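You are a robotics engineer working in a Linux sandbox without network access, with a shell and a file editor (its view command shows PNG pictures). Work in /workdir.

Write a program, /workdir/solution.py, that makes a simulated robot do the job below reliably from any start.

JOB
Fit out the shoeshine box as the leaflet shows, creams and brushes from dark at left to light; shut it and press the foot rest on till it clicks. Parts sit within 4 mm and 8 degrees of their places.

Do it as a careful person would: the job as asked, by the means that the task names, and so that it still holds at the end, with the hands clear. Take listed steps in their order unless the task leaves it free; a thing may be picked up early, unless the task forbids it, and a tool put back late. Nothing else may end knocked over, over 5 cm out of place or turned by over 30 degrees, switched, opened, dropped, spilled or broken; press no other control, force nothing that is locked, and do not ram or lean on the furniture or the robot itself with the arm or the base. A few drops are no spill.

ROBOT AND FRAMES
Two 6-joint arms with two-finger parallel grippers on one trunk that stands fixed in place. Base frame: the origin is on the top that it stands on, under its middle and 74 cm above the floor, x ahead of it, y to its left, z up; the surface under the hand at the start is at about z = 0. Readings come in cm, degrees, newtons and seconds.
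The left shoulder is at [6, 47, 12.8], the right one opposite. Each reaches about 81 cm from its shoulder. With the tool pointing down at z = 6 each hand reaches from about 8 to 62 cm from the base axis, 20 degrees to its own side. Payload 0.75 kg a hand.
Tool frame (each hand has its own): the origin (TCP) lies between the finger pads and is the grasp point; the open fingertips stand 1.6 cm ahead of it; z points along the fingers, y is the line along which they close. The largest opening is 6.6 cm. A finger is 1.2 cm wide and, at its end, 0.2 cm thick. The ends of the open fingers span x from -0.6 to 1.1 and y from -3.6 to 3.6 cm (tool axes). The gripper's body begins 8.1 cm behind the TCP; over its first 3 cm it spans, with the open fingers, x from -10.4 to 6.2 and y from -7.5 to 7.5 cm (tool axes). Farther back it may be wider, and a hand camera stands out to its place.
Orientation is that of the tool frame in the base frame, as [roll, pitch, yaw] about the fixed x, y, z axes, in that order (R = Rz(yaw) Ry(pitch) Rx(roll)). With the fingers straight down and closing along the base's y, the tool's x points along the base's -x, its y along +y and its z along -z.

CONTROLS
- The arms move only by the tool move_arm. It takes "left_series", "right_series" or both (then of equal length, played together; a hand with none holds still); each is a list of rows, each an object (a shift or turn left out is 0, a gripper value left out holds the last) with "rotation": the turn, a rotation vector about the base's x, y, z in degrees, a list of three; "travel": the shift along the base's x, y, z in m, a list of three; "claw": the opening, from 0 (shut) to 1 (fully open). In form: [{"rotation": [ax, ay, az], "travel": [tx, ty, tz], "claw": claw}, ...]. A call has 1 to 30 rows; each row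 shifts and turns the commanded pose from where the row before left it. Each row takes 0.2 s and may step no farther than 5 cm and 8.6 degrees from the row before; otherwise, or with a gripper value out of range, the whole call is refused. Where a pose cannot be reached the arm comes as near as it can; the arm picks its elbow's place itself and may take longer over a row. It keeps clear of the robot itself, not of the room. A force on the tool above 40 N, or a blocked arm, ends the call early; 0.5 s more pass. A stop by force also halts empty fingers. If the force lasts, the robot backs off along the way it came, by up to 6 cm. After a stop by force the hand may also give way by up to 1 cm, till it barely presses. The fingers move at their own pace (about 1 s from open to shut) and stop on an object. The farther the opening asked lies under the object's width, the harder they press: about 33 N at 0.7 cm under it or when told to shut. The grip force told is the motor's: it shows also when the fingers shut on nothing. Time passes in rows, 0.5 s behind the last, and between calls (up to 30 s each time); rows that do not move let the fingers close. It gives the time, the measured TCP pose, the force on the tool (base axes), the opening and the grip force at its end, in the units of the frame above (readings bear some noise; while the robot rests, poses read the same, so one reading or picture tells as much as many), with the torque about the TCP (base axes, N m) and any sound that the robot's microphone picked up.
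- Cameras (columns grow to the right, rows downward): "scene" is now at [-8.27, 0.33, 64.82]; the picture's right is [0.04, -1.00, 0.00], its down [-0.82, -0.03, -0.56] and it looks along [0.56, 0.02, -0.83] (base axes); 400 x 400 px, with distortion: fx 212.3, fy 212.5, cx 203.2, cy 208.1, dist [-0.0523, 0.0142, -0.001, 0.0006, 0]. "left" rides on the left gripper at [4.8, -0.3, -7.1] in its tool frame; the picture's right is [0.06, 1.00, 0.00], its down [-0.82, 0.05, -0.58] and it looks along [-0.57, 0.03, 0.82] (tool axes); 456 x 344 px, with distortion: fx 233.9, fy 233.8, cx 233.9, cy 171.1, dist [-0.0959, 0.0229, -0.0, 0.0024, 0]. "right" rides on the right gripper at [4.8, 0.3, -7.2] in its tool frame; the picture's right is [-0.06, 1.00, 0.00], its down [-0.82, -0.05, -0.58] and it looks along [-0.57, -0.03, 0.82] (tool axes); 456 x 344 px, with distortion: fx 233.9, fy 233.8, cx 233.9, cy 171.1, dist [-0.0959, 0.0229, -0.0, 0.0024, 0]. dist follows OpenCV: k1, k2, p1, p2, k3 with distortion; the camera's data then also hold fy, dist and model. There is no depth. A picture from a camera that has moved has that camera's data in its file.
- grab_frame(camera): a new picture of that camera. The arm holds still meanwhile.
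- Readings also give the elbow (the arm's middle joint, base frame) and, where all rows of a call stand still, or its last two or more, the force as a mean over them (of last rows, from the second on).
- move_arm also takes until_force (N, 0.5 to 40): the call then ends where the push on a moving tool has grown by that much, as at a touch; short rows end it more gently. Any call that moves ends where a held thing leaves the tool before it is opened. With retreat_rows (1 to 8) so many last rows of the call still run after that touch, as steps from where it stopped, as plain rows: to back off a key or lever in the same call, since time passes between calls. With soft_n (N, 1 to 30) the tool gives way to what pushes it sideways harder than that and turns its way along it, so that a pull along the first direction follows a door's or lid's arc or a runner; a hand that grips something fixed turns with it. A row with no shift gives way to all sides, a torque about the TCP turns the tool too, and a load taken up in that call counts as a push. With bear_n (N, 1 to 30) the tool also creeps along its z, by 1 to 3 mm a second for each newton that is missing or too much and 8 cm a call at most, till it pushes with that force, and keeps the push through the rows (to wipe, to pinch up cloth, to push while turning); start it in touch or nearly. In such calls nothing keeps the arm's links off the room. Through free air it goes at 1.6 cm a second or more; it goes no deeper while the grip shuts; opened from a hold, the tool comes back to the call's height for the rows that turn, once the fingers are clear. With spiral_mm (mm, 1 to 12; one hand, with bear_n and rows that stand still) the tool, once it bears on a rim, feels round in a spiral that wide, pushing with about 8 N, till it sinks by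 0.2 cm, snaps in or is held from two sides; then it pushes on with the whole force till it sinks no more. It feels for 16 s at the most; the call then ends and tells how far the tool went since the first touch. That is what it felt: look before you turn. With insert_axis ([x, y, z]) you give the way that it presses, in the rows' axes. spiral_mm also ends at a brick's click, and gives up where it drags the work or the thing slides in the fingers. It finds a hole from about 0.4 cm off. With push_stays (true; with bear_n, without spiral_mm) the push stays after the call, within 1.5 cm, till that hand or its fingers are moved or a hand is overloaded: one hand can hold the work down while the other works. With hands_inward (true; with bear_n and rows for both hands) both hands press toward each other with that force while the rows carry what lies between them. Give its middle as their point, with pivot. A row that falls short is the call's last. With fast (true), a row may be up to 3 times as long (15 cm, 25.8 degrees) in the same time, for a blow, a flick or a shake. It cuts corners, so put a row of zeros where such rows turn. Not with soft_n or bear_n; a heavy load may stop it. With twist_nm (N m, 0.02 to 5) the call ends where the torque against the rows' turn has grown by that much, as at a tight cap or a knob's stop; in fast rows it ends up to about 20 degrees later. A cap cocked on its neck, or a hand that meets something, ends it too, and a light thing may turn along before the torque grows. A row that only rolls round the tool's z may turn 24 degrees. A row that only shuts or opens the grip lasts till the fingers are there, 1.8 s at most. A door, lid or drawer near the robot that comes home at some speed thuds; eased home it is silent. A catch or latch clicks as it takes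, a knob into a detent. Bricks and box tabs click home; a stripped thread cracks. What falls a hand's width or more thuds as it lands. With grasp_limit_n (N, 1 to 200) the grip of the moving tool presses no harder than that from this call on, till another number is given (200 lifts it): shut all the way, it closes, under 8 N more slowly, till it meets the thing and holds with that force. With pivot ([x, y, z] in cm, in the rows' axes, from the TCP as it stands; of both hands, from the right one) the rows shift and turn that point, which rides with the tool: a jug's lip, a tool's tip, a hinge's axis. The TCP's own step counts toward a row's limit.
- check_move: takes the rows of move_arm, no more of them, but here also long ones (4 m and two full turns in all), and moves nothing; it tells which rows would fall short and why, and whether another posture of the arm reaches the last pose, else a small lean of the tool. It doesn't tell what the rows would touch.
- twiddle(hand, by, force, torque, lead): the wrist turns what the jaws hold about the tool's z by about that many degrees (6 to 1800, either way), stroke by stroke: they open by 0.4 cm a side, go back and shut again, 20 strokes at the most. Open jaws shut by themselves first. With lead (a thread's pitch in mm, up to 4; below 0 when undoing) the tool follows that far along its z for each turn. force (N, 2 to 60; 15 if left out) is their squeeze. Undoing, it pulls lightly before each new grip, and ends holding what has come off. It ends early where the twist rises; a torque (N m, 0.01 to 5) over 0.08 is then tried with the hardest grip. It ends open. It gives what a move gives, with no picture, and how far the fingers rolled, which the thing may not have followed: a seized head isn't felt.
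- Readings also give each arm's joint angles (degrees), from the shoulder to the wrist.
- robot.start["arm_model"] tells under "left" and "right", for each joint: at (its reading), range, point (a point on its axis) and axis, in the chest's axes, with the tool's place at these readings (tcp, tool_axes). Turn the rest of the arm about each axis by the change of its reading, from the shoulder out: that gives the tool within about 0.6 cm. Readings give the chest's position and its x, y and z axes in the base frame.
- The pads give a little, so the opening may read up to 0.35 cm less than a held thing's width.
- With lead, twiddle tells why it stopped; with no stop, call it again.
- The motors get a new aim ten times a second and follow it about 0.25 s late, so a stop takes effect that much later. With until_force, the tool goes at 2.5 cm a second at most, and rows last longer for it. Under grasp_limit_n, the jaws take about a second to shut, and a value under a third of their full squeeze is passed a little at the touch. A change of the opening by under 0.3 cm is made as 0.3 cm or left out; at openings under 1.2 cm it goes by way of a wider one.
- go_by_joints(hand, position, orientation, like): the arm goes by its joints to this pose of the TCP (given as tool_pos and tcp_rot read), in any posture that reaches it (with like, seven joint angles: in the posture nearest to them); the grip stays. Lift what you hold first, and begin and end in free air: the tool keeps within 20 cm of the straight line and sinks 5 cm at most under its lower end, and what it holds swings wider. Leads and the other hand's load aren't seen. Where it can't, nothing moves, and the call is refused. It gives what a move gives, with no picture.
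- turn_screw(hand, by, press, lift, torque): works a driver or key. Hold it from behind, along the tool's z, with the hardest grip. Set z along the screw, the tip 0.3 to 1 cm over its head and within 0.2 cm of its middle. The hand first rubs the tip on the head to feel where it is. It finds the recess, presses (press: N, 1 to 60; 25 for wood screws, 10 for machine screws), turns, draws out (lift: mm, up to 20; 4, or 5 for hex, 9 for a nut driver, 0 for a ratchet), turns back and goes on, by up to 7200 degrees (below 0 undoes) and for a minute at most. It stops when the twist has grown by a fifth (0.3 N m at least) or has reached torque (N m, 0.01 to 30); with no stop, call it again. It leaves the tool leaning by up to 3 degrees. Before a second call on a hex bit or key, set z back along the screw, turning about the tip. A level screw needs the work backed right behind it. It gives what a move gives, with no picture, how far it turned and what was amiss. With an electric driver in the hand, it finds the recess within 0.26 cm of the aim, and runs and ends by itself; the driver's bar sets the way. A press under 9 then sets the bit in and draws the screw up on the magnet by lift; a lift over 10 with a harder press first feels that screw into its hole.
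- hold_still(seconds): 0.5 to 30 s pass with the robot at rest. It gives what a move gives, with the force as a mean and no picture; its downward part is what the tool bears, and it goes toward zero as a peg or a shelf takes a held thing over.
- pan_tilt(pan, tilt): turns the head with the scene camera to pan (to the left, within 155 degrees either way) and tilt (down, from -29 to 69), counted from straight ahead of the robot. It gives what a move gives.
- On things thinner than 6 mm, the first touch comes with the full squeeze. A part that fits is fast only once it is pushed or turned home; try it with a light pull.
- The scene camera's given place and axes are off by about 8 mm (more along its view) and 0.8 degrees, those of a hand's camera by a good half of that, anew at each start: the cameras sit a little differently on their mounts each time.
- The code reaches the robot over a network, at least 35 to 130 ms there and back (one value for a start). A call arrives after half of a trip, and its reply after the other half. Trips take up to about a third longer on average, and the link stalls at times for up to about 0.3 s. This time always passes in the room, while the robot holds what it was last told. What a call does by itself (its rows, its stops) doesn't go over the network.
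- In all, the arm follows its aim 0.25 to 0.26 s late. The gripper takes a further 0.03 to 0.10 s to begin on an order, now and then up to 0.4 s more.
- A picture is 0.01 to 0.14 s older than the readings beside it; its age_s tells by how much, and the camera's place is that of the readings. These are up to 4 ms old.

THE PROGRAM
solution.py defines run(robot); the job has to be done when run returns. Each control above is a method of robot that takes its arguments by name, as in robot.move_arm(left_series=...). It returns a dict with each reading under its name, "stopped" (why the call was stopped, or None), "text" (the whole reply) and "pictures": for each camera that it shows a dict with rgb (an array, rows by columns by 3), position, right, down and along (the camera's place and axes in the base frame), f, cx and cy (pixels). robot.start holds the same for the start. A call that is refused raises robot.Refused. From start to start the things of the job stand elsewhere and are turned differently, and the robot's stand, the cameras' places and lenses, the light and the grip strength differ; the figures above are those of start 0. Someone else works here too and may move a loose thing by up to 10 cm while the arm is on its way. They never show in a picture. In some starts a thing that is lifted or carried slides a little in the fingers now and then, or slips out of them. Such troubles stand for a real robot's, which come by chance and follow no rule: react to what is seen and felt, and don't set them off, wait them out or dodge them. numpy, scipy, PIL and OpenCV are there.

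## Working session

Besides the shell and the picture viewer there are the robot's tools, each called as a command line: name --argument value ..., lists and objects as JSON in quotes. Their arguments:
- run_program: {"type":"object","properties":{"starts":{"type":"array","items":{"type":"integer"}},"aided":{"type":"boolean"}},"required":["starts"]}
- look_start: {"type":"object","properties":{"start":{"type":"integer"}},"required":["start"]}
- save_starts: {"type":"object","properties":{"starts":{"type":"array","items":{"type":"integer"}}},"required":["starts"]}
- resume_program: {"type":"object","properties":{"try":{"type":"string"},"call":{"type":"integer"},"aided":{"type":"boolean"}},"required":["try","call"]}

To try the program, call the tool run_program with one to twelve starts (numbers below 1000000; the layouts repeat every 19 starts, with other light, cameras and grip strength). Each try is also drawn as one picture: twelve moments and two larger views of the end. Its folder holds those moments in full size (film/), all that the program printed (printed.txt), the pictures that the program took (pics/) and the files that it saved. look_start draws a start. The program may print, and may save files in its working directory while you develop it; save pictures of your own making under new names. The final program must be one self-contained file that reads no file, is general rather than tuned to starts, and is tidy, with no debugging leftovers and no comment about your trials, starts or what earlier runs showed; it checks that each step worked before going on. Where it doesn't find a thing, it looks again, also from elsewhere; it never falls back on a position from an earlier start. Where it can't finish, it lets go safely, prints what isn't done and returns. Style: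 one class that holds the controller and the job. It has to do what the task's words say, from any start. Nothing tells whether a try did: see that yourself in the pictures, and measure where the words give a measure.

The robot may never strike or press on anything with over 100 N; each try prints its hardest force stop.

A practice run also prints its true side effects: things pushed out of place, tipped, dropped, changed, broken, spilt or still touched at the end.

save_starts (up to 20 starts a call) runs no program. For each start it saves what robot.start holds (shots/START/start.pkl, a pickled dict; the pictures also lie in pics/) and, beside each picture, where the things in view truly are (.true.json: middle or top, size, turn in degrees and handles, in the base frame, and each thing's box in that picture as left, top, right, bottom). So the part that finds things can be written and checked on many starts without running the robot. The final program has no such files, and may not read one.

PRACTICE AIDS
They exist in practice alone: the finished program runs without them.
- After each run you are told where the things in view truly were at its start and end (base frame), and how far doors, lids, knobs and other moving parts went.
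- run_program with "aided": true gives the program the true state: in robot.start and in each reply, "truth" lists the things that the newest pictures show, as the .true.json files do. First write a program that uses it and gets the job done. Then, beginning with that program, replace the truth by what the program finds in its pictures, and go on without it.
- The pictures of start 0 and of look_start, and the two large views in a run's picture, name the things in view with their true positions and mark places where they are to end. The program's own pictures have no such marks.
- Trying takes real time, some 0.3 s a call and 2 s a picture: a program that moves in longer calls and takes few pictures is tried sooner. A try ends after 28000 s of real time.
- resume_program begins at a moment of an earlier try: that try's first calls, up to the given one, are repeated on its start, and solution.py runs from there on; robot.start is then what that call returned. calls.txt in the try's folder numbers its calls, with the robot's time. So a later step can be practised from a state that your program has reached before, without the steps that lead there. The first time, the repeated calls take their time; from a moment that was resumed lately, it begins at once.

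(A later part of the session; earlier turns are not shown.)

```bash
cd /workdir; cat src/f_job.py
```

```text
# ------------------------------------------------------------- the controller

PLAY = 0.7 * np.array([0.25, 0.85, 0.7, 0.2, 0.3, 0.25])  # how far friction holds each joint back
ARM_DOUBT = (1, 1, 1, 3, 3, 3, 1)  # the offsets of the six joints, and the sag
MOUNT_DOUBT = (0.28, 0.28, 0.4, 0.45, 0.45, 0.45)
HEAD_DOUBT = (0.6, 0.6, 0.9, 0.7, 0.7, 0.7)
PARKED = np.array([0, -5, 72, 0, 85, 0])
GAZES = ((0, 56), (0, 66), (0, 44), (30, 56), (-30, 56))
PUSH = 1.1  # how far the hand is commanded beyond a touch while it feels a part in
SETBACKS = 8  # for one step, before the job is given up


def sag(arm, q):
    """How hard the hand's weight pulls on each joint."""
    heights = links(arm, q[..., None, :] + 0.01 * np.eye(7, 6, -1))[2][..., 2, 3]
    return (heights[..., :1] - heights[..., 1:]) / 0.01


def tool_reading(reply, name):
    rotation = Rotation.from_euler("xyz", reply[name + "_tcp_rot"], degrees=True)
    return pose(rotation.as_matrix(), reply[name + "_tool_pos"])


def foot_corners(body):
    return body.half * np.array([(1, 1, 0), (-1, 1, 0), (1, -1, 0), (-1, -1, 0)])


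def outline(body, count=120):
    """Some points on a body's edges, as balls of no size."""
    points = body.samples[::max(1, len(body.samples) // count), 0]
    return np.c_[points, np.zeros(len(points))]


def in_hand(thing, doubt):
    """The covariance of a held part's pose from its doubt about the fingers' hold."""
    return spread(doubt, inv(thing.local) @ at(*PINCH))


class ShoeshineJob:
    """Keeps track of the scene, moves the arms and works through the leaflet's steps.

    Whatever goes wrong raises a RuntimeError; the hands then draw back, the scene is
    looked over again, and the step goes on from where things are."""

    def __init__(self, robot):
        self.robot, start = robot, robot.start
        self.random = np.random.default_rng(0)
        self.covariance, self.nodes, self.things = np.zeros((0, 0)), [], []
        self.done, self.setbacks, self.clicked = set(), 0, False
        self.moved, self.last_seen, self.surveyed = None, None, False
        self.arms = [self.add_arm(name, start) for name in HANDS]
        self.arms[0].other, self.arms[1].other = self.arms[::-1]
        given = camera(start["pictures"]["scene"]).given
        self.head = self.add_node(None, given, spread(HEAD_DOUBT), name="scene", given=given)
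        self.table = self.add_thing("table", SHAPES["table"], at(), np.zeros((6, 6)))

    # ------------------------------------------------------------ the filter

    def extend(self, covariance):
        size = len(self.covariance)
        self.covariance = block_diag(self.covariance, covariance)
        return slice(size, len(self.covariance))

    def add_node(self, parent, local, covariance, **fields):
        """A frame whose uncertain pose is given in its parent's frame."""
        node = SimpleNamespace(parent=parent, local=local, index=self.extend(covariance), **fields)
        self.nodes.append(node)
        return node

    def add_thing(self, kind, body, local, covariance):
        """A thing that was lost comes back as the same frame, so what sits on it comes along."""
        lost = [node for node in self.nodes if getattr(node, "kind", None) == kind and node.lost]
        thing = lost[0] if lost else self.add_node(None, local, covariance, kind=kind)
        vars(thing).update(body=body, step=None, lost=False, sure=kind not in WANTED, misses=0, votes=0.0, quality=None)
        self.things.append(thing)
        return thing

    def forget(self, thing):
        """A thing is not where it was thought to be, and has to be found again."""
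        self.last_seen = apply(self.place_of(thing), thing.body.centre)[0]
        self.things = [other for other in self.things if other is not thing]
        self.done.discard(thing.step)
        self.moved, thing.lost = thing.kind, True

    def thing(self, kind):
        for thing in self.things:
            if thing.kind == kind:
                return thing
        raise RuntimeError(f"the {kind} is not to be seen")

    def missing(self):
        return list(WANTED - Counter(thing.kind for thing in self.things))

    def add_arm(self, name, start):
        arm = arm_geometry(start["arm_model"][name], np.array(start["chest position"]))
        arm.name, arm.held, arm.width = name, None, start[name + "_gripper_width"]
        arm.index, arm.errors = self.extend(np.diag(np.square(ARM_DOUBT))), np.zeros(7)
        arm.reading = arm.command = solve(arm, tool_reading(start, name))
        arm.lead, arm.side, arm.adrift = np.zeros(6), np.zeros(6), True
        arm.lens = camera(start["pictures"][name])
        arm.mount = inv(tool_reading(start, name)) @ arm.lens.given
        arm.eye = self.add_node(arm, arm.mount, spread(MOUNT_DOUBT), name=name)
        self.refresh(arm)
        return arm

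    def offsets(self, arm, q):
        return arm.errors[:6] + arm.errors[6] * sag(arm, q)

    def refresh(self, arm):
        """Where the arm truly is, and how that depends on its errors."""
        arm.angles = arm.reading + self.offsets(arm, arm.reading)
        arm.upper_pose, arm.fore_pose, arm.pose = links(arm, arm.angles)
        moved = links(arm, arm.angles + 0.001 * np.eye(6))[2] @ inv(arm.pose)
        rates = np.array([twist(T) for T in moved]).T / 0.001
        arm.slopes = np.c_[rates, rates @ sag(arm, arm.reading)]

    def note(self, arm, tool):
        """Take in a new reading of the tool's pose; the offsets drift as the joints move."""
        reading = solve(arm, tool)
        drift = 0.12 ** 2 * min(norm(reading - arm.reading) / 60, 1) * np.array([0.3, 0.5, 0.5, 1, 1, 1, 0.1])
        self.covariance[arm.index, arm.index] += np.diag(drift)
        arm.reading = reading
        self.refresh(arm)

    def is_arm(self, node):
        return any(node is arm for arm in self.arms)

    def place_of(self, node):
        if node is None:
            return at()
        return node.pose if self.is_arm(node) else self.place_of(node.parent) @ node.local

    def slopes(self, node):
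        """How a frame moves, in the base frame, with the filter's errors."""
        if node is None:
            return np.zeros((6, len(self.covariance)))
        H = self.slopes(None if self.is_arm(node) else node.parent)
        H[:, node.index] = node.slopes if self.is_arm(node) else adjoint(self.place_of(node))
        return H

    def relative_slopes(self, node, other):
        return adjoint(inv(self.place_of(node))) @ (self.slopes(node) - self.slopes(other))

    def reset(self, thing, parent, local, covariance):
        thing.parent, thing.local = parent, local
        self.covariance[thing.index] = self.covariance[:, thing.index] = 0
        self.covariance[thing.index, thing.index] = covariance

    def loosen(self, thing, covariance):
        self.covariance[thing.index, thing.index] += covariance

    def update(self, H, root, u, information):
        """Learn from a fit of the motion root @ u, whose slopes are H."""
        gain = self.covariance @ H.T @ np.linalg.inv(root).T
        self.covariance -= gain @ (np.eye(6) - np.linalg.inv(np.eye(6) + information)) @ gain.T
        change = gain @ u
        for node in self.nodes:
            node.local = node.local @ motion(change[node.index])
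        for arm in self.arms:
            arm.errors = arm.errors + change[arm.index]
            self.refresh(arm)

    # ---------------------------------------------------------------- seeing

    def bodies(self, *without):
        return [(t.body, self.place_of(t)) for t in self.things if all(t is not w for w in without)]

    def arm_bodies(self, arm, grown=0.0):
        return [(fingers_shape(round(arm.width, 1), grown), arm.pose), (link_shape(PALM, 3 * grown), arm.pose),
                (link_shape(FOREARM, 6 * grown), arm.fore_pose),
                (link_shape(UPPER_ARM, 6 * grown), arm.upper_pose)]

    def scenery(self, eye, *without):
        """All that a camera may see, in its own frame."""
        items, W = self.bodies(*without), inv(self.place_of(eye))
        for arm in self.arms:
            items += self.arm_bodies(arm, 0.06)[:1] if arm.eye is eye else self.arm_bodies(arm, 0.25)
        return [(body, W @ T) for body, T in items]

    def stray(self, thing):
        """The covariance of what may have happened to a thing unnoticed."""
        if self.is_arm(thing.parent):
            return in_hand(thing, (0.6, 0.05, 0.6, 2, 9, 2))
        doubt = (0.4, 0.4, 1.2, 4, 4, 4) if thing.parent else (0.9, 0.9, 0.02, 0.1, 0.1, 3)
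        return lying(thing.body, self.place_of(thing), doubt)

    def measure(self, cam, eye, thing):
        """Fit a thing to a picture and learn from a good fit; its quality is None if little shows."""
        others, H = self.scenery(eye, thing), self.relative_slopes(thing, eye)
        T = inv(self.place_of(eye)) @ self.place_of(thing)
        blur = 0.012 + (0.003 if eye is self.head else 0.0012) * norm(apply(T, thing.body.centre)[0])
        noise = spread([blur] * 3 + [np.degrees(blur / norm(thing.body.half))] * 3, at(*thing.body.centre))
        covariance = H @ self.covariance @ H.T + noise
        fit = align(cam, thing.body, T, covariance, others)
        if fit and fit.amount > 10 and (fit.quality < 0.42 or fit.u @ fit.u > 22):
            wider = align(cam, thing.body, T, covariance + self.stray(thing), others)
            if wider and wider.quality > max(0.48, (fit.quality + 0.14) * (fit.u @ fit.u < 22)):
                self.loosen(thing, self.stray(thing))
                fit = wider
        good = fit and fit.quality > 0.33 and fit.u @ fit.u < 25
        if good:
            self.update(H, fit.root, fit.u, fit.information)
        thing.quality = (fit.quality if good else 0.0) if fit and fit.amount > 8 else None

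    def look(self, eye, last=None):
        """Take a picture and measure all things in it, the surest first."""
        cam = camera(self.robot.grab_frame(camera=eye.name)["pictures"][eye.name])
        if eye is self.head:
            eye.local, eye.given = cam.given @ inv(eye.given) @ eye.local, cam.given
        else:
            self.note(eye.parent, cam.given @ inv(eye.parent.mount))
        for thing in sorted(self.things[1:], key=lambda t: (t is last, t.kind != "box", -norm(t.body.half))):
            self.measure(cam, eye, thing)
        for thing in self.things[2:]:
            if thing.quality == 0 and thing.parent is None and thing.kind in WANTED:
                self.question(cam, eye, thing)
        return cam

    def question(self, cam, eye, thing):
        """A loose thing does not fit the picture: see whether it stands elsewhere or is gone."""
        view, T, others = self.place_of(eye), self.place_of(thing), self.scenery(eye, thing)
        balance(cam, self.scenery(eye))
        here = evidence(cam, thing.body, inv(view) @ T, others)
        if here.pixels < 60 or here.share < 0.2:
            return

        def ground(points, margin):
            return np.where(norm(points[:, :2] - T[:2, 3]) < 14 + margin, 0, -np.inf)

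        rests = shifted(T, -T[:3, 3] * (1, 1, 0))[None]
        fit = find(cam, view, surprises(cam, others), thing.body, rests, ground, others)
        if convincing(fit, thing.kind):
            old, new = (apply(place, thing.body.corners) for place in (T, fit.rest))
            if norm(old[:, None] - new).min(1).max() > 1.5:
                self.moved, thing.sure, thing.votes = thing.kind, False, 0.0
            self.adopt(eye, thing, fit)
        elif here.gain < -0.3:
            self.moved, thing.sure = thing.kind, False

    def adopt(self, eye, thing, fit):
        """Put a thing where a search has found it."""
        tilt = 0.08 if fit.rest[2, 2] > 0.999 else 2
        self.reset(thing, None, fit.rest, lying(thing.body, fit.rest, (4, 4, tilt / 4, tilt, tilt, 15)))
        H, slack = self.relative_slopes(thing, eye), 0.1 + 0.015 * norm(thing.body.half)
        root = np.linalg.cholesky(H @ self.covariance @ H.T + spread([slack] * 3 + [1.5] * 3, at(*thing.body.centre)))
        error = twist(inv(fit.rest) @ self.place_of(eye) @ fit.pose)
        self.update(H, root, np.linalg.solve(root, error), 1e3 * np.eye(6))

    def ground(self, kinds):
        """A function for the height of the topmost of these things under points."""
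        floors = [(t.body.solids[0], self.place_of(t)) for t in self.things if t.kind in kinds]

        def heights(points, margin):
            levels = np.full(len(points), -np.inf)
            for floor, T in floors:
                over = (np.abs(apply(inv(T), points) - floor.centre)[:, :2] < floor.half[:2] + margin).all(1)
                levels[over] = np.maximum(levels[over], T[2, 3] + floor.centre[2] + floor.half[2])
            return levels
        return heights

    def sought(self, kind):
        """The body, the attitudes and the ground with which a missing thing is searched for."""
        if kind in ("board", "leaflet") or kind == "box" and self.surveyed:
            return SHAPES[kind], at()[None], self.ground(["table"] + ["board"] * (kind == "box"))
        if self.surveyed:
            return SHAPES[kind], rests_of(kind), self.ground(("table", "board", "box", "lid"))
        body = shape(SHAPES[kind].solids + STANDS[kind].solids) if kind in STANDS else SHAPES[kind]
        return body, at()[None], self.ground(["board"])

    def spot(self, cam, eye, kinds):
        """Search a picture for missing things; the best explanations are taken first."""
        while kinds := [kind for kind in kinds if kind in self.missing()]:
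            view, others = self.place_of(eye), self.scenery(eye)
            balance(cam, others)
            surprise, wants = surprises(cam, others), {kind: self.sought(kind) for kind in kinds}
            fits = {kind: find(cam, view, surprise, *wants[kind], others) for kind in kinds}
            kinds = sorted((k for k in kinds if convincing(fits[k], k)), key=lambda k: -fits[k].score)
            for kind in kinds:
                body, fit = wants[kind][0], fits[kind]
                if kind == kinds[0] or evidence(cam, body, fit.pose, self.scenery(eye)).gain > 0.7 * fit.seen.gain:
                    self.adopt(eye, self.add_thing(kind, body, fit.rest, np.zeros((6, 6))), fit)

    def confirm(self, cam, eye, thing):
        """Judge a thing by a further picture, also the other way round."""
        view, others, T = self.place_of(eye), self.scenery(eye, thing), self.place_of(thing)
        fit = judge(cam, view, thing.body, T, others)
        two_ways = thing.kind in ("box", "long divider", "foot rest") or T[2, 2] < 0.9
        turned = two_ways and judge(cam, view, thing.body, slid(thing.body, T, 180 * Z), others)
        if fit and turned:
            thing.votes += fit.score - turned.score
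            if thing.votes < 0:
                thing.votes, fit = -thing.votes, turned
                self.adopt(eye, thing, fit)
        thing.sure = convincing(fit, thing.kind) and (not two_ways or thing.votes > 0.1 * fit.score)

    def check_mount(self, arm, cam):
        """The open fingers show where the camera sits on the hand."""
        H = -adjoint(inv(arm.pose)) @ (self.slopes(arm.eye) - self.slopes(arm))
        fit = align(cam, fingers_shape(round(arm.width, 2), sections=2), inv(arm.eye.local),
                    H @ self.covariance @ H.T + spread([0.02] * 3 + [0.1] * 3), [])
        if fit and fit.quality > 0.3:
            self.update(H, fit.root, fit.u, fit.information)

    def go_and_see(self, target, last=None):
        """Bring a free hand's camera high over a point and take a picture."""
        obstacles = self.bodies() + [(OVER_BOARD, self.place_of(self.thing("board")))]
        best = (np.inf, None, None)
        for arm in (arm for arm in self.arms if not arm.held):
            tools = viewpoints(arm.eye.local, target, (23, 28), (10, 25, 40)).reshape(-1, 4, 4)
            costs = (reach_cost(arm, [tools], WIDEST, obstacles, (1.5, 4)) + self.random.uniform(0, 0.6, len(tools))
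                     + 0.003 * norm(solve(arm, tools) - PARKED))
            best = min(best, (costs.min(), arm, tools[costs.argmin()]), key=lambda option: option[0])
        if best[1] is None:
            return self.look(self.head, last), self.head
        _, arm, tool = best
        self.park(arm.other)
        self.set_opening(arm, WIDEST)
        self.travel(arm, solve(arm, tool))
        return self.look(arm.eye, last), arm.eye

    def overview(self):
        """Find the large things with the head's camera, turning the head if need be."""
        large = ("board", "leaflet", "box", "lid")
        for thing in [thing for thing in self.things if thing.kind == "leaflet" and not thing.sure]:
            self.forget(thing)
        for pan, tilt in 2 * GAZES:
            if not set(large[:2]) & set(self.missing()):
                return
            self.robot.pan_tilt(pan=pan, tilt=tilt)
            cam = self.look(self.head)
            for kind in large:
                if kind == "board" or "board" not in self.missing():
                    self.spot(cam, self.head, [kind])
            for thing in self.things[:0:-1]:
                self.measure(cam, self.head, thing)
                thing.sure |= thing.kind in large[:2]
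        raise RuntimeError("the board or the leaflet is not to be seen")

    def search_points(self):
        """Where to look for missing things: near the last sight first, then all over the board."""
        board = self.place_of(self.thing("board"))[:3, 3]
        points = [board + (x, y, 2) for x, y in ((0, 27), (0, -24), (3, 0), (9, 22), (9, -8), (-8, 25), (-8, -5))]
        if self.last_seen is not None:
            near = self.last_seen * (1, 1, 0) + np.array([(0, 0, 2), (0, 10, 2), (0, -10, 2), (9, 0, 2), (-9, 0, 2)])
            points = [*near, *points, *(board + (x, y, 0) for x in (-20, 10) for y in (-42, -15, 15, 45))]
        return points

    def take_stock(self):
        """Look around until all things are found, and each is borne out by a second picture."""
        self.overview()
        points = self.search_points()
        for count in range(2 * len(points) + 12):
            self.overview()
            unsure = [thing for thing in self.things if not thing.sure]
            if not unsure and not self.missing():
                self.moved = None
                return
            doubted = unsure[0] if unsure and (count >= 3 or self.surveyed or not self.missing()) else None
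            target = apply(self.place_of(doubted), doubted.body.centre)[0] if doubted else points[0]
            points = points if doubted else points[1:] + points[:1]
            cam, eye = self.go_and_see(target)
            if eye.parent and not self.surveyed:
                self.check_mount(eye.parent, cam)
            self.spot(cam, eye, list(WANTED))
            for thing in unsure:
                self.confirm(cam, eye, thing)
            if doubted and not doubted.sure:
                doubted.misses += 1
                if doubted.misses > (2 if doubted.quality else 0):
                    self.forget(doubted)
                    self.spot(cam, eye, list(WANTED))
                    points = self.search_points() if self.surveyed else points
        raise RuntimeError("not found: " + ", ".join(self.missing() + [t.kind for t in self.things if not t.sure]))

    def survey(self):
        """Find everything for the first time; from then on a stand is a thing of its own."""
        for arm in self.arms:
            self.check_mount(arm, arm.lens)
        self.take_stock()
        for thing in [thing for thing in self.things if thing.kind in STANDS]:
            thing.body = SHAPES[thing.kind]
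            self.add_thing("stand", STANDS[thing.kind], thing.local, spread((0.15, 0.15, 0.02, 0.1, 0.1, 0.5)))
        self.surveyed = True

    def check_scene(self):
        if self.moved:
            raise RuntimeError(f"the {self.moved} has been moved")
```

```bash
cd /workdir; cat src/g_move.py src/z_dev.py
```

```text
    # ---------------------------------------------------------------- moving

    def take_in(self, arm, reply):
        """Note a move's readings; a move that ended early leaves the commanded pose unknown."""
        for each in self.arms:
            self.note(each, tool_reading(reply, each.name))
            each.width = reply[each.name + "_gripper_width"]
        self.clicked |= "snap" in reply["text"] or "click" in reply["text"]
        cut_short = reply["stopped"] or "out of reach" in reply["text"]
        if cut_short:
            arm.command = arm.reading + arm.lead * ("the measured one" not in reply["text"])
            arm.side, arm.adrift = np.zeros(6), True
        for each in self.arms:
            if each.held and each.width < 0.4 * each.grip_width:
                thing, each.held = each.held, None
                self.forget(thing)
                raise RuntimeError(f"the {thing.kind} has slipped out of the fingers")
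        return cut_short

    def anchor(self, arm):
        """Make the commanded pose known by giving it outright."""
        arm.command = np.clip(arm.reading + arm.lead, LOWEST, HIGHEST)
        tool = links(arm, arm.command)[2]
        reply = self.robot.go_by_joints(
            hand=arm.name, position=tool[:3, 3].tolist(), like=np.insert(arm.command, 2, 0).tolist(),
            orientation=Rotation.from_matrix(tool[:3, :3]).as_euler("xyz", degrees=True).tolist())
        arm.adrift = False
        self.take_in(arm, reply)

    def send(self, arm, commands):
        """Play commanded joint angles as rows of shifts and turns."""
        rows, before = [], links(arm, arm.command)[2]
        for T in links(arm, np.clip(commands, LOWEST - 5, HIGHEST + 3))[2]:
            travel, rotation = T[:3, 3] - before[:3, 3], twist(T @ inv(before))[3:]
            count = int(max(norm(travel) / 4.8, norm(rotation) / 8.4)) + 1
            rows += [{"travel": (travel / count / 100).tolist(), "rotation": (rotation / count).tolist()}] * count
            before = T
        arm.command = solve(arm, before)
        for first in range(0, len(rows), 30):
            reply = self.robot.move_arm(**{arm.name + "_series": rows[first:first + 30]})
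            if self.take_in(arm, reply):
                raise RuntimeError(f"the {arm.name} arm was stopped: {reply['stopped'] or 'out of reach'}")

    def set_opening(self, arm, width):
        if width == 0 or abs(width - arm.width) > 0.2:
            self.take_in(arm, self.robot.move_arm(**{arm.name + "_series": [{"claw": min(width / WIDEST, 1.0)}]}))

    def drive(self, arm, path, pace):
        """Follow true joint angles, leading each joint by its friction and its sag."""
        tools = links(arm, path)[2]
        turns = Rotation.from_matrix(tools[1:, :3, :3] @ np.swapaxes(tools[:-1, :3, :3], 1, 2)).magnitude()
        efforts = np.maximum(norm(np.diff(tools[:, :3, 3], axis=0)), np.degrees(turns) / 1.8) / pace
        time = np.linspace(0, 1, int(efforts.sum()) + 3)[1:]
        path = resample(path, efforts, time - 0.05 * np.sin(2 * np.pi * time))
        path = path - self.offsets(arm, path)
        commands, still, far = [], arm.reading, norm(path[-1] - arm.reading) > 5
        for q in path:
            moves = np.abs(q - still) > 0.1
            arm.side, still = np.where(moves, np.sign(q - still), arm.side), np.where(moves, q, still)
            commands.append(q + arm.lead + arm.side * PLAY)
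        self.send(arm, commands + commands[-1:] * int(far))
        arm.lead = np.clip(arm.lead + (1 if far else 0.7) * (path[-1] - arm.reading), -6, 6)

    def straight_path(self, arm, target):
        """The joint angles on the tool's straight way to a pose, or None."""
        rotation, travel = twist(target @ inv(arm.pose))[3:], target[:3, 3] - arm.pose[:3, 3]
        shares = np.linspace(0, 1, 12)[:, None]
        turns = Rotation.from_rotvec(shares * rotation, degrees=True).as_matrix()
        path = solve(arm, pose(turns @ arm.pose[:3, :3], arm.pose[:3, 3] + shares * travel))
        inside = (path > np.minimum(LOWEST - 5, path[0] - 1)) & (path < np.maximum(HIGHEST + 3, path[0] + 1))
        return path if inside.all() and np.abs(np.diff(path, axis=0)).max() < 20 else None

    def glide(self, arm, target, pace=1.0):
        path = self.straight_path(arm, target)
        if path is None:
            raise RuntimeError(f"the {arm.name} arm cannot move straight there")
        self.drive(arm, path, pace)

    def nudge(self, arm, step):
        """Shift the commanded pose a little; a reversal of the waist needs an extra push."""
        across = turn(2, arm.angles[0])[:, 1]
        if abs(step @ across) > 0.04:
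            step = step + 0.2 * across * (np.sign(step @ across) - arm.side[0])
        shares = np.linspace(0, 1, int(norm(step) / 0.55) + 2)[1:, None]
        commands = solve(arm, shifted(links(arm, arm.command)[2], shares * step))
        arm.side = np.clip(arm.side + (commands[-1] - arm.command) / PLAY, -1, 1)
        self.send(arm, commands)

    def wiggle(self, arm, target):
        """Move the held part a little toward a tool pose in a fading circle, which frees the joints."""
        foot, aim = (apply(T, arm.held.local[:3, 3])[0] for T in (arm.pose, target))
        goal = shifted(at(yaw=twist(target @ inv(arm.pose))[5]) @ shifted(arm.pose, -foot), aim)
        goal[:2, 3] = 0.7 * goal[:2, 3] + 0.3 * arm.pose[:2, 3]
        step = solve(arm, goal) - arm.angles - arm.side * PLAY
        rates = (solve(arm, shifted(arm.pose, 0.1 * np.array([X, Y]))) - arm.angles).T @ (10, 10j)
        time = np.arange(1, 17)[:, None] / 16
        swing = (0.15 * (1 - time) * rates + (1.6 - 0.6 * time) * PLAY * rates / np.abs(rates)) * (time < 1)
        self.send(arm, arm.command + step * np.minimum(2.5 * time, 1) + (swing * np.exp(6.4j * np.pi * time)).real)
        arm.side = np.zeros(6)

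    def load(self, arm):
        """The balls of the fingers and of what they hold, in the tool frame."""
        balls = finger_balls(arm.width)[::2]
        if arm.held:
            points = outline(arm.held.body)
            balls = np.r_[balls, np.c_[apply(arm.held.local, points[:, :3]), points[:, 3]]]
        return balls

    def solids(self, *without):
        """The things, and the room beside the board that is left alone."""
        return self.bodies(*without) + [(BESIDE_BOARD, self.place_of(t)) for t in self.things if t.kind == "board"]

    def obstacles(self, arm, *without):
        """What an arm has to keep clear of when it travels."""
        return self.solids(arm.held, *without) + self.arm_bodies(arm.other)

    def travel(self, arm, goal):
        """Go to true joint angles, lifting the arm on the way as far as it needs."""
        if arm.adrift:
            self.anchor(arm)
        lifts = np.outer((0, 5, 11, 19, 32), np.eye(6)[1])
        routes = np.array([(arm.angles, arm.angles - a, goal - b, goal) for a in lifts for b in lifts])
        route = best_route(arm, routes, self.load(arm), self.obstacles(arm))
        if route is None:
            raise RuntimeError(f"no free way for the {arm.name} arm")
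        lengths = norm(np.diff(route, axis=0) * LEVERS)
        self.drive(arm, resample(route, lengths, np.linspace(0, 1, 120)), 3.0)

    def park(self, arm):
        goal = PARKED + np.clip(arm.angles, -60, 60) * (0, 0, 0, 0.5, 0, 1)
        if norm((goal - arm.angles)[:3]) > 8:
            self.travel(arm, goal)

    def raise_arms(self):
        for arm in self.arms:
            for goal in (np.r_[arm.angles[0], PARKED[1:3], arm.angles[3:]], PARKED):
                self.drive(arm, np.linspace(arm.angles, goal, 20), 3.0)
            self.anchor(arm)

    def draw_back(self, arm):
        """Get a hand out of close quarters by the straight ways that leave it most room."""
        for _ in range(3):
            obstacles, load, best = self.obstacles(arm), self.load(arm), (0.0, None)
            balls = np.r_[load, PALM_BALLS]
            now = clearance(obstacles, arm.pose, balls, 4)
            for way in unit(np.array([Z, -arm.pose[:3, 2], Z - arm.pose[:3, 2], Z - X, Z + Y, Z - Y])):
                path = self.straight_path(arm, shifted(arm.pose, 5 * way))
                if now < 2.5 and path is not None:
                    upper, fore, tool = links(arm, path)
                    room = np.minimum(clearance(obstacles, tool, balls, 4), arm_clearance(obstacles, upper, fore) + 1)
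                    gain = room[-1] - room[0] + 0.3 * way[2] - 5 * max(min(room[0], 0.5) - room.min() - 0.1, 0)
                    best = max(best, (gain, path), key=lambda option: option[0])
            if best[1] is None:
                return
            self.drive(arm, best[1], 1.0)

    def opening_for(self, tool, width, obstacles):
        """The widest useful opening around a part that leaves the fingers some room."""
        spares = np.array([2.0, 1.5, 1.1, 0.8, 0.5])
        openings = np.clip(width + spares, 1.25, WIDEST)
        room = clearance(obstacles[2:], tool, finger_balls(openings), 2)
        return openings[np.argmax(np.minimum(spares / 2, room) + 0.01 * spares)]


# DEV HOOKS
import pickle, time, traceback, os, builtins
np.set_printoptions(precision=2, suppress=True, linewidth=200)
J=ShoeshineJob
LOG=[]; MOVES=[]
OUT=open('dev.txt','w',buffering=1)
def P(*a): builtins.print(*a,file=OUT)
def print(*a):
    P('##',*a); builtins.print(*a)
    if 'Setback' in a[0] or 'Stopped' in a[0]: P('   at',' < '.join(f.name for f in traceback.extract_tb(a[1].__traceback__)[::-1] if f.name not in('new','f')))
class Spy:
    def __init__(s,r): s.r=r; s.start=r.start; s.Refused=r.Refused; s.n=0; s.last={}; s.pic=None; s.clock=0
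    def __getattr__(s,k):
        def f(**kw):
            s.n+=1; r=getattr(s.r,k)(**kw); s.clock=r.get('clock',s.clock)
            if k=='grab_frame': s.pic=r
            else:
                s.last=r
                extra=[l for l in r['text'].split('\n') if not l.startswith(('clock','left_','right_','chest','head')) and 'joints allow' not in l and 'stops so far' not in l]
                if r['stopped'] or extra: P('  !!',s.n,k,r['stopped'],' | '.join(extra)[:300],[r[h+'_wrist_force'] for h in HANDS])
            return r
        return f
def wrap(name,after=None,before=None):
    old=getattr(J,name)
    def new(self,*a,**k):
        if before: before(self,*a,**k)
        r=old(self,*a,**k)
        if after: after(self,r,*a,**k)
        return r
    setattr(J,name,new)
def bname(t): return next((k for k,v in {**SHAPES,**{'+'+k:v for k,v in STANDS.items()}}.items() if v is t.body),'*'+t.kind)
def unname(n): return STANDS[n[1:]] if n[0]=='+' else shape(SHAPES[n[1:]].solids+STANDS[n[1:]].solids) if n[0]=='*' else SHAPES[n]
def rel(s,t):
    T=s.place_of(t)
    try: S=s.seat_of(s.now)
    except RuntimeError: return twist(T)
    return twist(inv(S)@T) if norm(S[:3,3]-T[:3,3])<12 else twist(T)
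def after_look(self,cam,eye,last=None):
    r=self.robot.pic
    LOG.append(dict(n=self.robot.n,eye=eye.name,C=self.place_of(eye),pic={k:v for k,v in r['pictures'][eye.name].items() if k!='rgb'},truth=r.get('truth'),last=last and last.kind,step=self.now,
        things=[(t.kind,bname(t),self.place_of(t),t.quality) for t in self.things],
        arms=[(a.angles,a.width,a.pose,a.fore_pose,a.upper_pose,a.errors,a.reading) for a in self.arms]))
    b=[t.quality for t in self.things if t.kind=='box']; d=lambda q: q if q is None else '%.2f'%q
    P('  look',self.robot.n,eye.name,'box',b and d(b[0]),'|',last and 'q '+str(d(last.quality)),last and rel(self,last),'bad:',[t.kind for t in self.things[1:] if t.quality==0 and t.kind not in('stand','leaflet')])
def desc(T): return 'p%s z%s cam%s'%(T[:3,3].round(1),T[:3,2].round(2),T[:3,0].round(1))
def save(self):
    r=self.robot; self.robot=None; N=[t for t in self.nodes if hasattr(t,'body')]; B=[t.body for t in N]; names=[bname(t) for t in N]
    L=[a.lens.image for a in self.arms]
    for a in self.arms: a.lens.image=None
    for t,n in zip(N,names): t.body=n
    pickle.dump(self.__dict__,open('ckpt%d.pkl'%r.n,'wb'))
    for t,b in zip(N,B): t.body=b
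    for a,l in zip(self.arms,L): a.lens.image=l
    self.robot=r
def before_step(self,step):
    self.now=step; P('STEP',step,STEPS[step][0],'call',self.robot.n,'clock',self.robot.clock,'cpu',round(time.process_time())); save(self)
    if step>LAST: raise KeyboardInterrupt
J.now=0
wrap('look',after_look); wrap('do_step',before=before_step)
wrap('recover',before=lambda s: (P('RECOVER',s.robot.n),s.surveyed and save(s)))
wrap('adopt',lambda s,r,e,t,f: P(' adopt',s.robot.n,e.name,t.kind,twist(s.place_of(t)).round(1),'q%.2f g%.1f sh%.2f sc%.0f'%(f.quality,f.seen.gain,f.seen.share,f.score)))
wrap('forget',before=lambda s,t: P(' forget',s.robot.n,t.kind,twist(s.place_of(t)).round(1)))
wrap('survey',lambda s,r: [P(' found',t.kind,twist(s.place_of(t))[[0,1,5]].round(1),'votes %.0f'%t.votes) for t in s.things if t.kind in WANTED])
wrap('take_hold',before=lambda s,r: P(' plan',r.arm.name,'%.2f'%r.cost,desc(s.place_of(r.thing)@r.tool),solve(r.arm,s.place_of(r.thing)@r.tool).round()))
wrap('attach',lambda s,r,p,h: P(' holds',s.robot.n,p.arm.name,'width',p.arm.width,'miss',twist(h@p.grip)))
wrap('line_up',before=lambda s,th,st,rel: P(' put',th.parent.name,twist(rel),desc(s.seat_of(st)@rel@inv(th.local)),solve(th.parent,s.seat_of(st)@rel@inv(th.local)).round()))
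wrap('plan_handover',lambda s,r,th,st: P(' way %.2f'%r.cost,*((desc(inv(th.local)),'->',desc(r.grip),'at',twist(r.part).round()) if r.cost<1e9 else ())))
def after_move(tag):
    def f(s,r,arm,*a,**k):
        if arm.held and norm(s.seat_of(s.now)[:3,3]-s.place_of(arm.held)[:3,3])<12:
            P('   ',tag,s.robot.n,rel(s,arm.held),'F',s.robot.last[arm.name+'_wrist_force'],arm.width)
        elif tag=='nudge' and arm.width<.1: P('    press',s.robot.n,arm.pose[:3,3],'F',s.robot.last[arm.name+'_wrist_force'])
    return f
wrap('feel_in',lambda s,r,*a: P('  felt',r,'h %.2f'%s.heights(*a[:2]).max(),'box',twist(s.place_of(s.thing('box')))[[0,1,5]]))
wrap('sits_well',lambda s,r,t: P('  sits',r,'%.2f'%s.misplacement(t),rel(s,t)))
for _t in('wiggle','nudge','glide'): wrap(_t,after_move(_t))
wrap('drive',lambda s,r,a,path,pace: MOVES.append((s.robot.n,a.name,a.command.copy(),a.reading.copy(),a.side.copy(),a.held and a.held.kind,pace,a.lead.copy(),path[-1]-a.angles)))
wrap('anchor',lambda s,r,a: P(' anchor',s.robot.n,a.name,a.command-a.reading,a.lead))
def run(robot):
    job=J(Spy(robot))
    try:
        if CKPT:
            r=job.robot; job.__dict__=pickle.load(open(CKPT,'rb')); job.robot=r; r.n=int(CKPT.split('ckpt')[-1][:-4]); J.raise_arms=lambda s: None
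            for t in job.nodes:
                if hasattr(t,'body'): t.body=unname(t.body)
            if not RECOVER:
                old=J.recover; J.recover=lambda s: setattr(J,'recover',old)
        if SKIP: wrap('survey',lambda s,r: s.done.update(SKIP))
        job.run()
    except KeyboardInterrupt: pass
    except Exception: traceback.print_exc(file=OUT); builtins.print(traceback.format_exc()[-300:])
    P('END',job.robot.n,job.robot.clock,round(time.process_time()))
    pickle.dump(LOG,open('log.pkl','wb')); pickle.dump(MOVES,open('moves.pkl','wb')); OUT.close()
```

```bash
cd /workdir; cat src/h_skill.py
```

```text
    # -------------------------------------------------------------- planning

    def seat_of(self, step):
        _, support, place = STEPS[step]
        return self.place_of(self.thing(support)) @ place

    def rise_for(self, step):
        """How high over its seat a part is clear of the box."""
        kind, _, place = STEPS[step]
        return 9.6 - place[2, 3] if place[2, 3] < 1 else HANDLING[kind].gate + 2.2

    def lift_for(self, thing):
        """How far a part is lifted straight up: out of its stand, or out of the box."""
        box, T = self.thing("box"), self.place_of(thing)
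        inside = (np.abs(apply(inv(self.place_of(box)) @ T, thing.body.centre)[0]) < box.body.half)[:2].all()
        return max(3.2, 10.5 - apply(T, thing.body.corners)[:, 2].min()) if inside else 3.2

    def whim(self, shape_of):
        """Random extra costs, so that a step that went wrong is tried in another way."""
        return self.random.uniform(0, 0.4 * self.setbacks, np.shape(shape_of))

    def placing(self, arm, thing, step, grips, widths):
        return placing_cost(arm, thing.kind, self.seat_of(step), self.rise_for(step), grips, widths,
                            self.solids(thing))

    def way_costs(self, thing, step, starts):
        """For each arm and grasp: the cost of starting with it and getting the part to its seat."""
        table, copies = grasps(thing.kind), len(HANDLING[thing.kind].turns)
        latest = [self.placing(arm, thing, step, table.poses, table.widths)[0] + table.costs for arm in self.arms]
        totals = starts + np.tile(latest, copies)
        for passes in range(1, 4):
            if totals.min() < starts.min() + passes * HANDOVER_COST + 0.5:
                break
            latest = [relay_cost(thing.kind, costs) for costs in latest[::-1]]
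            totals = np.minimum(totals, starts + np.tile(latest, copies))
        return totals + self.whim(totals)

    def plan_pick(self, thing, step):
        """The arm and the grasp with which a part gets to its seat most easily."""
        table, T = all_grasps(thing.kind), self.place_of(thing)
        costs, tools = zip(*(picking_cost(arm, T @ table.poses, table.widths, self.solids(thing), self.lift_for(thing))
                             for arm in self.arms))
        totals = self.way_costs(thing, step, np.array(costs))
        side, k = np.unravel_index(totals.argmin(), totals.shape)
        return SimpleNamespace(cost=totals.min(), thing=thing, arm=self.arms[side], grip=table.poses[k],
                               width=table.widths[k], tool=inv(T) @ tools[side][k])

    def plan_handover(self, thing, step):
        """Where the other hand takes over the held part, and with which grasp."""
        table, giver, grip = all_grasps(thing.kind), thing.parent, inv(thing.local)
        sharing = sharing_cost(grip, giver.width, table.poses, table.widths)
        costs = self.way_costs(thing, step, np.array([sharing + (np.inf if arm is giver else 0)
                                                      for arm in self.arms])).min(0)
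        places = apply(self.place_of(self.thing("box")), np.array(spots((-6, 1), (-8, 0, 8), (17, 22))))
        best = SimpleNamespace(cost=np.inf)
        for k in varied(table.poses, costs, 20):
            if costs[k] + 0.7 < best.cost:
                extra, part = meeting(giver, grip, giver.other, table.poses[k], places, self.solids(thing))
                if costs[k] + extra < best.cost:
                    best = SimpleNamespace(cost=costs[k] + extra, part=part, thing=thing, arm=giver.other,
                                           grip=table.poses[k], tool=table.poses[k], width=table.widths[k])
        return best

    # ---------------------------------------------------------------- skills

    def take_hold(self, plan):
        """Bring the fingers around a part, shut them, and make sure that they hold it."""
        arm, thing = plan.arm, plan.thing

        def aim(back):
            return backed(self.place_of(thing) @ plan.tool, back)

        self.set_opening(arm, self.opening_for(aim(0), plan.width, self.obstacles(arm, thing)))
        self.travel(arm, solve(arm, aim(STANDOFF)))
        if not self.is_arm(thing.parent):
            self.look(self.head)
        for back in (STANDOFF / 2, 0):
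            self.loosen(thing, lying(thing.body, self.place_of(thing), (0.1, 0.1, 0.03, 0.3, 0.3, 0.8)))
            self.look(arm.eye, thing)
            self.check_scene()
            self.glide(arm, aim(back))
        flat = np.ptp(apply(self.place_of(thing), thing.body.corners)[:, 2]) < 1 and thing.parent is None
        for _ in range(3):
            error = (apply(aim(0), PINCH) - apply(arm.pose, PINCH))[0]
            if norm(error) > 0.15:
                self.nudge(arm, 0.8 * error)
        if flat:
            self.nudge(arm, -0.6 * Z)
        held = inv(arm.pose) @ self.place_of(thing)
        self.set_opening(arm, 0)
        if not max(plan.width - 0.5, 0.12) < arm.width < plan.width + 0.4:
            self.set_opening(arm, min(plan.width + 1, WIDEST))
            thing.sure = thing.parent is not None
            raise RuntimeError(f"the fingers missed the {thing.kind}")
        return held

    def attach(self, plan, held):
        """The pads have centred the part and turned it square to them."""
        arm, thing = plan.arm, plan.thing
        pinch, closing = apply(held @ plan.grip, PINCH)[0], (held @ plan.grip)[:3, 1]
        square = motion(np.r_[0, 0, 0, np.degrees(np.cross(closing, Y))])
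        thing.local = shifted(square @ shifted(held, -pinch), pinch * (1, 0, 1))
        self.reset(thing, arm, thing.local, in_hand(thing, (0.12, 0.05, 0.12, 1.5, 2, 1.2)))
        arm.held, arm.grip_width, self.clicked = thing, arm.width, False

    def pick_up(self, step):
        """Take the handiest of the loose parts that a step can use."""
        kind = STEPS[step][0]
        plans = [self.plan_pick(t, step) for t in self.things if t.kind == kind and t.step is None]
        plan = min(plans, key=lambda each: each.cost)
        if np.isinf(plan.cost):
            plan.thing.sure = plan.thing.parent is not None
            raise RuntimeError(f"no way to get the {kind} to its place")
        lift = self.lift_for(plan.thing)
        self.park(plan.arm.other)
        self.attach(plan, self.take_hold(plan))
        self.glide(plan.arm, shifted(plan.arm.pose, lift * Z))
        self.look(plan.arm.eye, plan.thing)
        return plan.thing

    def carry(self, arm, target):
        """Bring the held part to a pose; it may slide in the fingers on the way."""
        self.travel(arm, solve(arm, target @ inv(arm.held.local)))
        self.loosen(arm.held, in_hand(arm.held, (0.2, 0.02, 0.2, 0.7, 2.5, 0.7)))

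    def hand_over(self, thing, step):
        giver, plan = thing.parent, self.plan_handover(thing, step)
        if np.isinf(plan.cost):
            self.set_down(giver)
            raise RuntimeError(f"no way to hand over the {thing.kind}")
        self.park(plan.arm)
        self.carry(giver, plan.part)
        self.look(giver.eye, thing)
        self.attach(plan, self.take_hold(plan))
        giver.held = None
        self.set_opening(giver, max(giver.width + 1.3, 1.5))
        self.glide(giver, backed(giver.pose, STANDOFF))
        self.look(giver.eye, thing)
        self.park(giver)

    def set_down(self, arm):
        """Put the held part on a free patch of the board."""
        thing, count, board = arm.held, 4000, self.place_of(self.thing("board"))
        places = apply(board, self.random.uniform((-11, -37, 0.2), (11, 37, 1.5), (count, 3))) + BOARD_TOP * Z
        parts = pose(turn(2, self.random.uniform(0, 360, count))) @ self.random.choice(rests_of(thing.kind), count)
        parts = shifted(parts, places)
        tools, obstacles = parts @ inv(thing.local), self.solids(thing)
        costs = (strain(clearance(obstacles[2:], parts, outline(thing.body, 40), 4), 0.7, 4)
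                 + reach_cost(arm, [tools, shifted(tools, 6 * Z)], arm.width + 1, obstacles, (0.1, 0.8))
                 + 3 * places[:, 2] - parts[:, 2, 2])
        if np.isinf(costs.min()):
            raise RuntimeError(f"no room to set down the {thing.kind}")
        self.park(arm.other)
        self.carry(arm, shifted(parts[costs.argmin()], 6 * Z))
        self.glide(arm, tools[costs.argmin()])
        arm.held = None
        self.forget(thing)
        self.set_opening(arm, min(arm.width + 1.3, WIDEST))
        self.glide(arm, shifted(arm.pose, 6 * Z))

    def watch_from(self, arm, thing, seat, heights):
        """Put the free hand where its camera tells most about a part on its way down."""
        parts = [seat @ at(z=height) for height in heights]
        hands = [(body, T @ inv(thing.local)) for T in parts
                 for body in (fingers_shape(round(arm.other.width + 1, 1)), link_shape(PALM))]
        obstacles = self.obstacles(arm) + hands + [(thing.body, T) for T in parts]
        tools = viewpoints(arm.eye.local, apply(parts[0], thing.body.centre * 0.5)[0],
                           norm(thing.body.half) * 0.6 + np.array([13, 17, 22]), (25, 40, 55, 68))
        cost = reach_cost(arm, [tools.reshape(-1, 4, 4)], WIDEST, obstacles, (2.5, 4.5)).reshape(tools.shape[:2])
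        cost += 0.002 * norm(solve(arm, tools) - arm.angles) + self.whim(cost)
        tools, cost = tools[np.arange(len(cost)), cost.argmin(1)], cost.min(1)
        scene, best = self.bodies(thing) + hands[:2], (np.inf, None)
        slopes = np.vstack([adjoint(at(*-corner))[:3] for corner in foot_corners(thing.body)])
        known = np.linalg.inv(in_hand(thing, (0.3, 0.1, 0.3, 1.5, 3, 1.5)))
        for k in varied(tools, cost, 30, 5):
            W = inv(tools[k] @ arm.eye.local)
            others = [(body, W @ T) for body, T in scene] + [(fingers_shape(WIDEST), inv(arm.eye.local))]
            edges = trace(arm.lens, thing.body, W @ parts[0], others)
            doubt = np.linalg.inv(known + (edges.jacobian.T * np.minimum(edges.length * 0.02, 0.2)) @ edges.jacobian)
            best = min(best, (cost[k] + 15 * np.sqrt(np.trace(slopes @ doubt @ slopes.T) / 4), k))
        if best[1] is not None:
            self.set_opening(arm, WIDEST)
            self.travel(arm, solve(arm, tools[best[1]]))

    def look_with_both(self, arm, thing):
        self.look(arm.other.eye, thing)
        quality = thing.quality
        self.look(arm.eye, thing)
        thing.quality = thing.quality or quality

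    def jostle(self, thing):
        """A held part has touched its seat: it may have turned in the fingers and shoved the box."""
        self.loosen(thing, in_hand(thing, (0.05, 0.02, 0.05, 0.5, 2, 0.5)))
        self.loosen(self.thing("box"), spread((0.15, 0.15, 0, 0, 0, 0.6)))

    def heights(self, thing, step):
        """How high over its seat the corners of a part's foot are."""
        return apply(inv(self.seat_of(step)) @ self.place_of(thing), foot_corners(thing.body))[:, 2]

    def aim(self, thing, step, release, height):
        """The tool pose that holds a part at a height over its seat."""
        return self.seat_of(step) @ shifted(release, (height - release[2, 3]) * Z) @ inv(thing.local)

    def release_for(self, thing, step):
        """The pose, on its seat, in which the hand can let go of a part as it holds it, or None."""
        arm = thing.parent
        cost, release = self.placing(arm, thing, step, inv(thing.local)[None], np.array([arm.width + 0.1]))
        return release[0] if np.isfinite(cost[0]) else None

    def deliver(self, thing, step):
        """Get a held part onto its seat, by way of the other hand if need be."""
        for _ in range(7):
            release = self.release_for(thing, step)
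            if release is None:
                self.hand_over(thing, step)
            elif self.line_up(thing, step, release):
                (self.work_in if HANDLING[thing.kind].gate else self.lower)(thing, step, release)
                return self.let_go(thing, step, release)
        self.set_down(thing.parent)
        raise RuntimeError(f"no good hold on the {thing.kind}")

    def line_up(self, thing, step, release):
        """Bring a part over its seat under both cameras; False if it has slid too far in the fingers."""
        arm, rules, rise, drop = thing.parent, HANDLING[thing.kind], self.rise_for(step), release[2, 3]
        entry = min((release @ at(yaw=side * rules.askew) for side in (-1, 1)),
                    key=lambda T: posture_cost(solve(arm, self.aim(thing, step, T, rise))))
        planned = thing.local
        self.park(arm.other)
        self.carry(arm, self.aim(thing, step, entry, rise) @ thing.local)
        self.watch_from(arm.other, thing, self.seat_of(step) @ shifted(release, -drop * Z),
                        (max(rules.gate, drop) + 1, drop, rise))
        self.look_with_both(arm, thing)
        self.check_scene()
        if norm(twist(thing.local @ inv(planned)) / (0.5, 0.5, 0.5, 4, 4, 4)) > 1:
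            cost = reach_cost(arm, [self.aim(thing, step, release, height)[None] for height in (drop, rise)],
                              arm.width + 0.3, self.solids(thing), (-0.05, 0.6))
            if np.isinf(cost[0]):
                return False
        if rules.askew or norm(twist(inv(arm.pose) @ self.aim(thing, step, entry, rise)) / (1, 1, 1, 5, 5, 5)) > 1:
            self.glide(arm, self.aim(thing, step, entry, rise - 0.5))
        if rules.askew:
            self.glide(arm, self.aim(thing, step, entry, rules.gate + 1.3))
        return True

    def lower(self, thing, step, release):
        """Lower a part that has room around its seat."""
        arm, drop = thing.parent, release[2, 3]
        for height in (4, 1.3):
            self.glide(arm, self.aim(thing, step, release, drop + height))
            self.look_with_both(arm, thing)
        for _ in range(4):
            error = (self.aim(thing, step, release, drop) - arm.pose)[:3, 3]
            if error[2] < -0.2:
                self.nudge(arm, error * (0.7, 0.7, 0.9))

    def work_in(self, thing, step, release):
        """Get a part into its groove or hole; further tries aim a little to the side."""
        for attempt in range(4):
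            aside = turn(2, self.random.uniform(0, 360)) @ X * 0.06 * attempt
            if self.feel_in(thing, step, shifted(release, aside)):
                return
        self.glide(thing.parent, self.aim(thing, step, release, self.rise_for(step)))
        raise RuntimeError(f"the {thing.kind} does not go in")

    def feel_in(self, thing, step, release):
        """Wiggle a part down under a light push; tells whether it went in."""
        arm, gate, drop = thing.parent, HANDLING[thing.kind].gate, release[2, 3]
        self.glide(arm, self.aim(thing, step, release, gate + 1.7))
        self.look_with_both(arm, thing)
        self.glide(arm, self.aim(thing, step, release, gate + 1.1))
        self.nudge(arm, (self.aim(thing, step, release, gate + 0.6) - arm.pose)[:3, 3] * 0.7)
        push, stalls, inside = 0.0, 0, False
        while stalls < (2 if inside else 5) and not (inside and self.heights(thing, step).mean() < drop + 0.35):
            before = self.heights(thing, step).mean()
            depth = min(PUSH, max(before - drop, 0) + (0.2 if inside else 0.8))
            self.wiggle(arm, self.aim(thing, step, release, before - depth + push))
            progress = before - self.heights(thing, step).mean()
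            push, stalls = max(depth - progress, 0), stalls + (progress < 0.3)
            if self.heights(thing, step).max() < gate + 0.35 and not inside:
                self.jostle(thing)
                self.look_with_both(arm, thing)
                inside = self.heights(thing, step).max() < max(gate - 0.65, 0.25)
        if push > 0.3:
            self.nudge(arm, push * Z)
        self.jostle(thing)
        return inside

    def let_go(self, thing, step, release):
        """Open the fingers and lift them clear; the part is expected to sink onto its seat."""
        arm, (_, support, place) = thing.parent, STEPS[step]
        clear = self.aim(thing, step, release, self.rise_for(step))
        local = inv(self.seat_of(step)) @ self.place_of(thing)
        if HANDLING[thing.kind].gate:
            local = shifted(release, -release[:3, 3])
        seated = place @ at(*local[:2, 3], 0, np.degrees(np.arctan2(local[1, 0], local[0, 0])))
        opening = self.opening_for(arm.pose, arm.width + 0.1, self.solids(thing))
        arm.held, thing.step = None, step
        self.reset(thing, self.thing(support), seated, spread((0.15, 0.15, 0.4, 1.5, 1.5, 1.5)))
        self.set_opening(arm, opening)
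        self.glide(arm, shifted(arm.pose, (clear - arm.pose)[2, 3] * Z))
        self.look_with_both(arm, thing)

    def press(self, thing, spot, depth):
        """Push straight down on a spot of a thing with shut fingertips, till it clicks or by some depth."""
        leans = turn(2, np.arange(0, 360, 20))[:, None] @ turn(1, 180 - np.arange(0, 50, 7))
        leans = (leans.reshape(-1, 1, 3, 3) @ turn(2, np.arange(0, 360, 30))).reshape(-1, 3, 3)
        tools = pose(leans, apply(self.place_of(thing), spot)[0]) @ at(*-TIP)
        costs = np.array([reach_cost(arm, [shifted(tools, h * Z) for h in (0.8, 4)], 1, self.solids(thing), (0.1, 1))
                          + posture_cost(solve(arm, shifted(tools, -depth * Z))) for arm in self.arms])
        costs += 0.05 * angle_between(leans[:, :, 2], -Z) + self.whim(costs)
        if np.isinf(costs.min()):
            raise RuntimeError(f"no way to press on the {thing.kind}")
        side, k = np.unravel_index(costs.argmin(), costs.shape)
        arm, tool = self.arms[side], inv(self.place_of(thing)) @ tools[k]
        self.draw_back(arm)
        self.park(arm.other)
        self.set_opening(arm, 2)
        self.travel(arm, solve(arm, shifted(self.place_of(thing) @ tool, 4 * Z)))
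        self.look(arm.eye, thing)
        self.set_opening(arm, 0)
        for height in (1.5, 0.5):
            self.glide(arm, shifted(self.place_of(thing) @ tool, height * Z))
        pushed = -0.5
        while pushed < depth and not self.clicked:
            self.nudge(arm, -0.5 * Z)
            pushed += 0.5
        self.nudge(arm, (pushed + 4) * Z)
        self.loosen(thing, spread((0.05, 0.05, 0.4, 1.5, 1.5, 0.5)))
        self.loosen(self.thing("box"), spread((0.15, 0.15, 0, 0, 0, 0.6)))

    # --------------------------------------------------------------- the job

    def misplacement(self, thing):
        """How far a part is off its seat, as a share of what is allowed."""
        rules = HANDLING[thing.kind]
        T = inv(self.seat_of(thing.step)) @ self.place_of(thing)
        T = T @ rules.turns[np.argmax((T @ rules.turns)[:, 0, 0])]
        error = (apply(T, thing.body.centre)[0] - thing.body.centre) * (1, 1, 0.8)
        return max(norm(error) / (0.45 if rules.gate else 0.3), norm(twist(T)[3:] * (1, 1, len(rules.turns) < 3)) / 7)

    def sits_well(self, thing):
        """Whether a part is seen on its seat; if not at once, it is looked at from elsewhere."""
        sights = 0
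        for attempt in range(3):
            sights += bool(thing.quality)
            if thing.quality and self.misplacement(thing) < 1:
                return True
            if attempt < 2:
                self.loosen(thing, spread((0.1, 0.1, 0.2, 1, 1, 1)))
                self.go_and_see(self.seat_of(thing.step)[:3, 3] + thing.body.centre, thing)
        if not sights:
            self.forget(thing)
            raise RuntimeError(f"the {thing.kind} is not on its seat")
        return self.misplacement(thing) < 1

    def see_home(self, thing):
        """Check a part that has been let go; press it down if it sticks, or if it has to click."""
        well = self.sits_well(thing)
        heights = self.heights(thing, thing.step)
        if thing.kind == "foot rest" and heights.max() < 0.9:
            if not self.clicked:
                self.press(thing, np.array([0, 0, 2.1]), 5.5)
            if not self.clicked:
                raise RuntimeError("the foot rest has not clicked")
            well = True
        elif not well and heights.mean() > 0.3 and heights.max() < HANDLING[thing.kind].gate - 0.1:
            end = foot_corners(thing.body)[heights.argmax()] * (0, 0.5 * ("divider" in thing.kind), 0)
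            self.press(thing, end + 2 * thing.body.centre * Z, heights.max() + 1.5)
            thing.quality = None
            well = self.sits_well(thing)
        if not well:
            thing.step = None
            raise RuntimeError(f"the {thing.kind} does not sit right")

    def do_step(self, step):
        thing = next((t for t in self.things if t.step == step), None)
        if thing is None:
            held = [arm.held for arm in self.arms if arm.held]
            thing = held[0] if held else self.pick_up(step)
            self.deliver(thing, step)
        self.see_home(thing)
        self.done.add(step)

    def recover(self):
        """Get the hands clear and find out where things are."""
        for arm in sorted(self.arms, key=lambda each: each.held is not None):
            self.draw_back(arm)
        for arm in sorted(self.arms, key=lambda each: each.held is not None):
            self.park(arm)
        if not self.surveyed:
            return self.survey()
        for thing in self.things[1:]:
            self.loosen(thing, 0.1 * self.stray(thing))
        self.look(self.head)
        self.take_stock()

    def work(self):
        self.raise_arms()
        in_order = False
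        while len(self.done) < len(STEPS):
            try:
                if not in_order or self.moved:
                    self.recover()
                in_order = False
                self.do_step(min(set(range(len(STEPS))) - self.done))
                in_order, self.setbacks = True, 0
            except (RuntimeError, self.robot.Refused) as trouble:
                print("Setback:", trouble)
                in_order, self.setbacks = False, self.setbacks + 1
                if self.setbacks > SETBACKS:
                    return

    def run(self):
        try:
            self.work()
            for arm in self.arms:
                if arm.held:
                    self.set_down(arm)
            for arm in self.arms:
                self.draw_back(arm)
            for arm in self.arms:
                self.park(arm)
        except (RuntimeError, self.robot.Refused) as trouble:
            print("Stopped:", trouble)
        left = [kind for step, (kind, _, _) in enumerate(STEPS) if step not in self.done]
        print("Not in place: " + ", ".join(left) if left else "The shoeshine box is fitted out.")


def run(robot):
    ShoeshineJob(robot).run()
```

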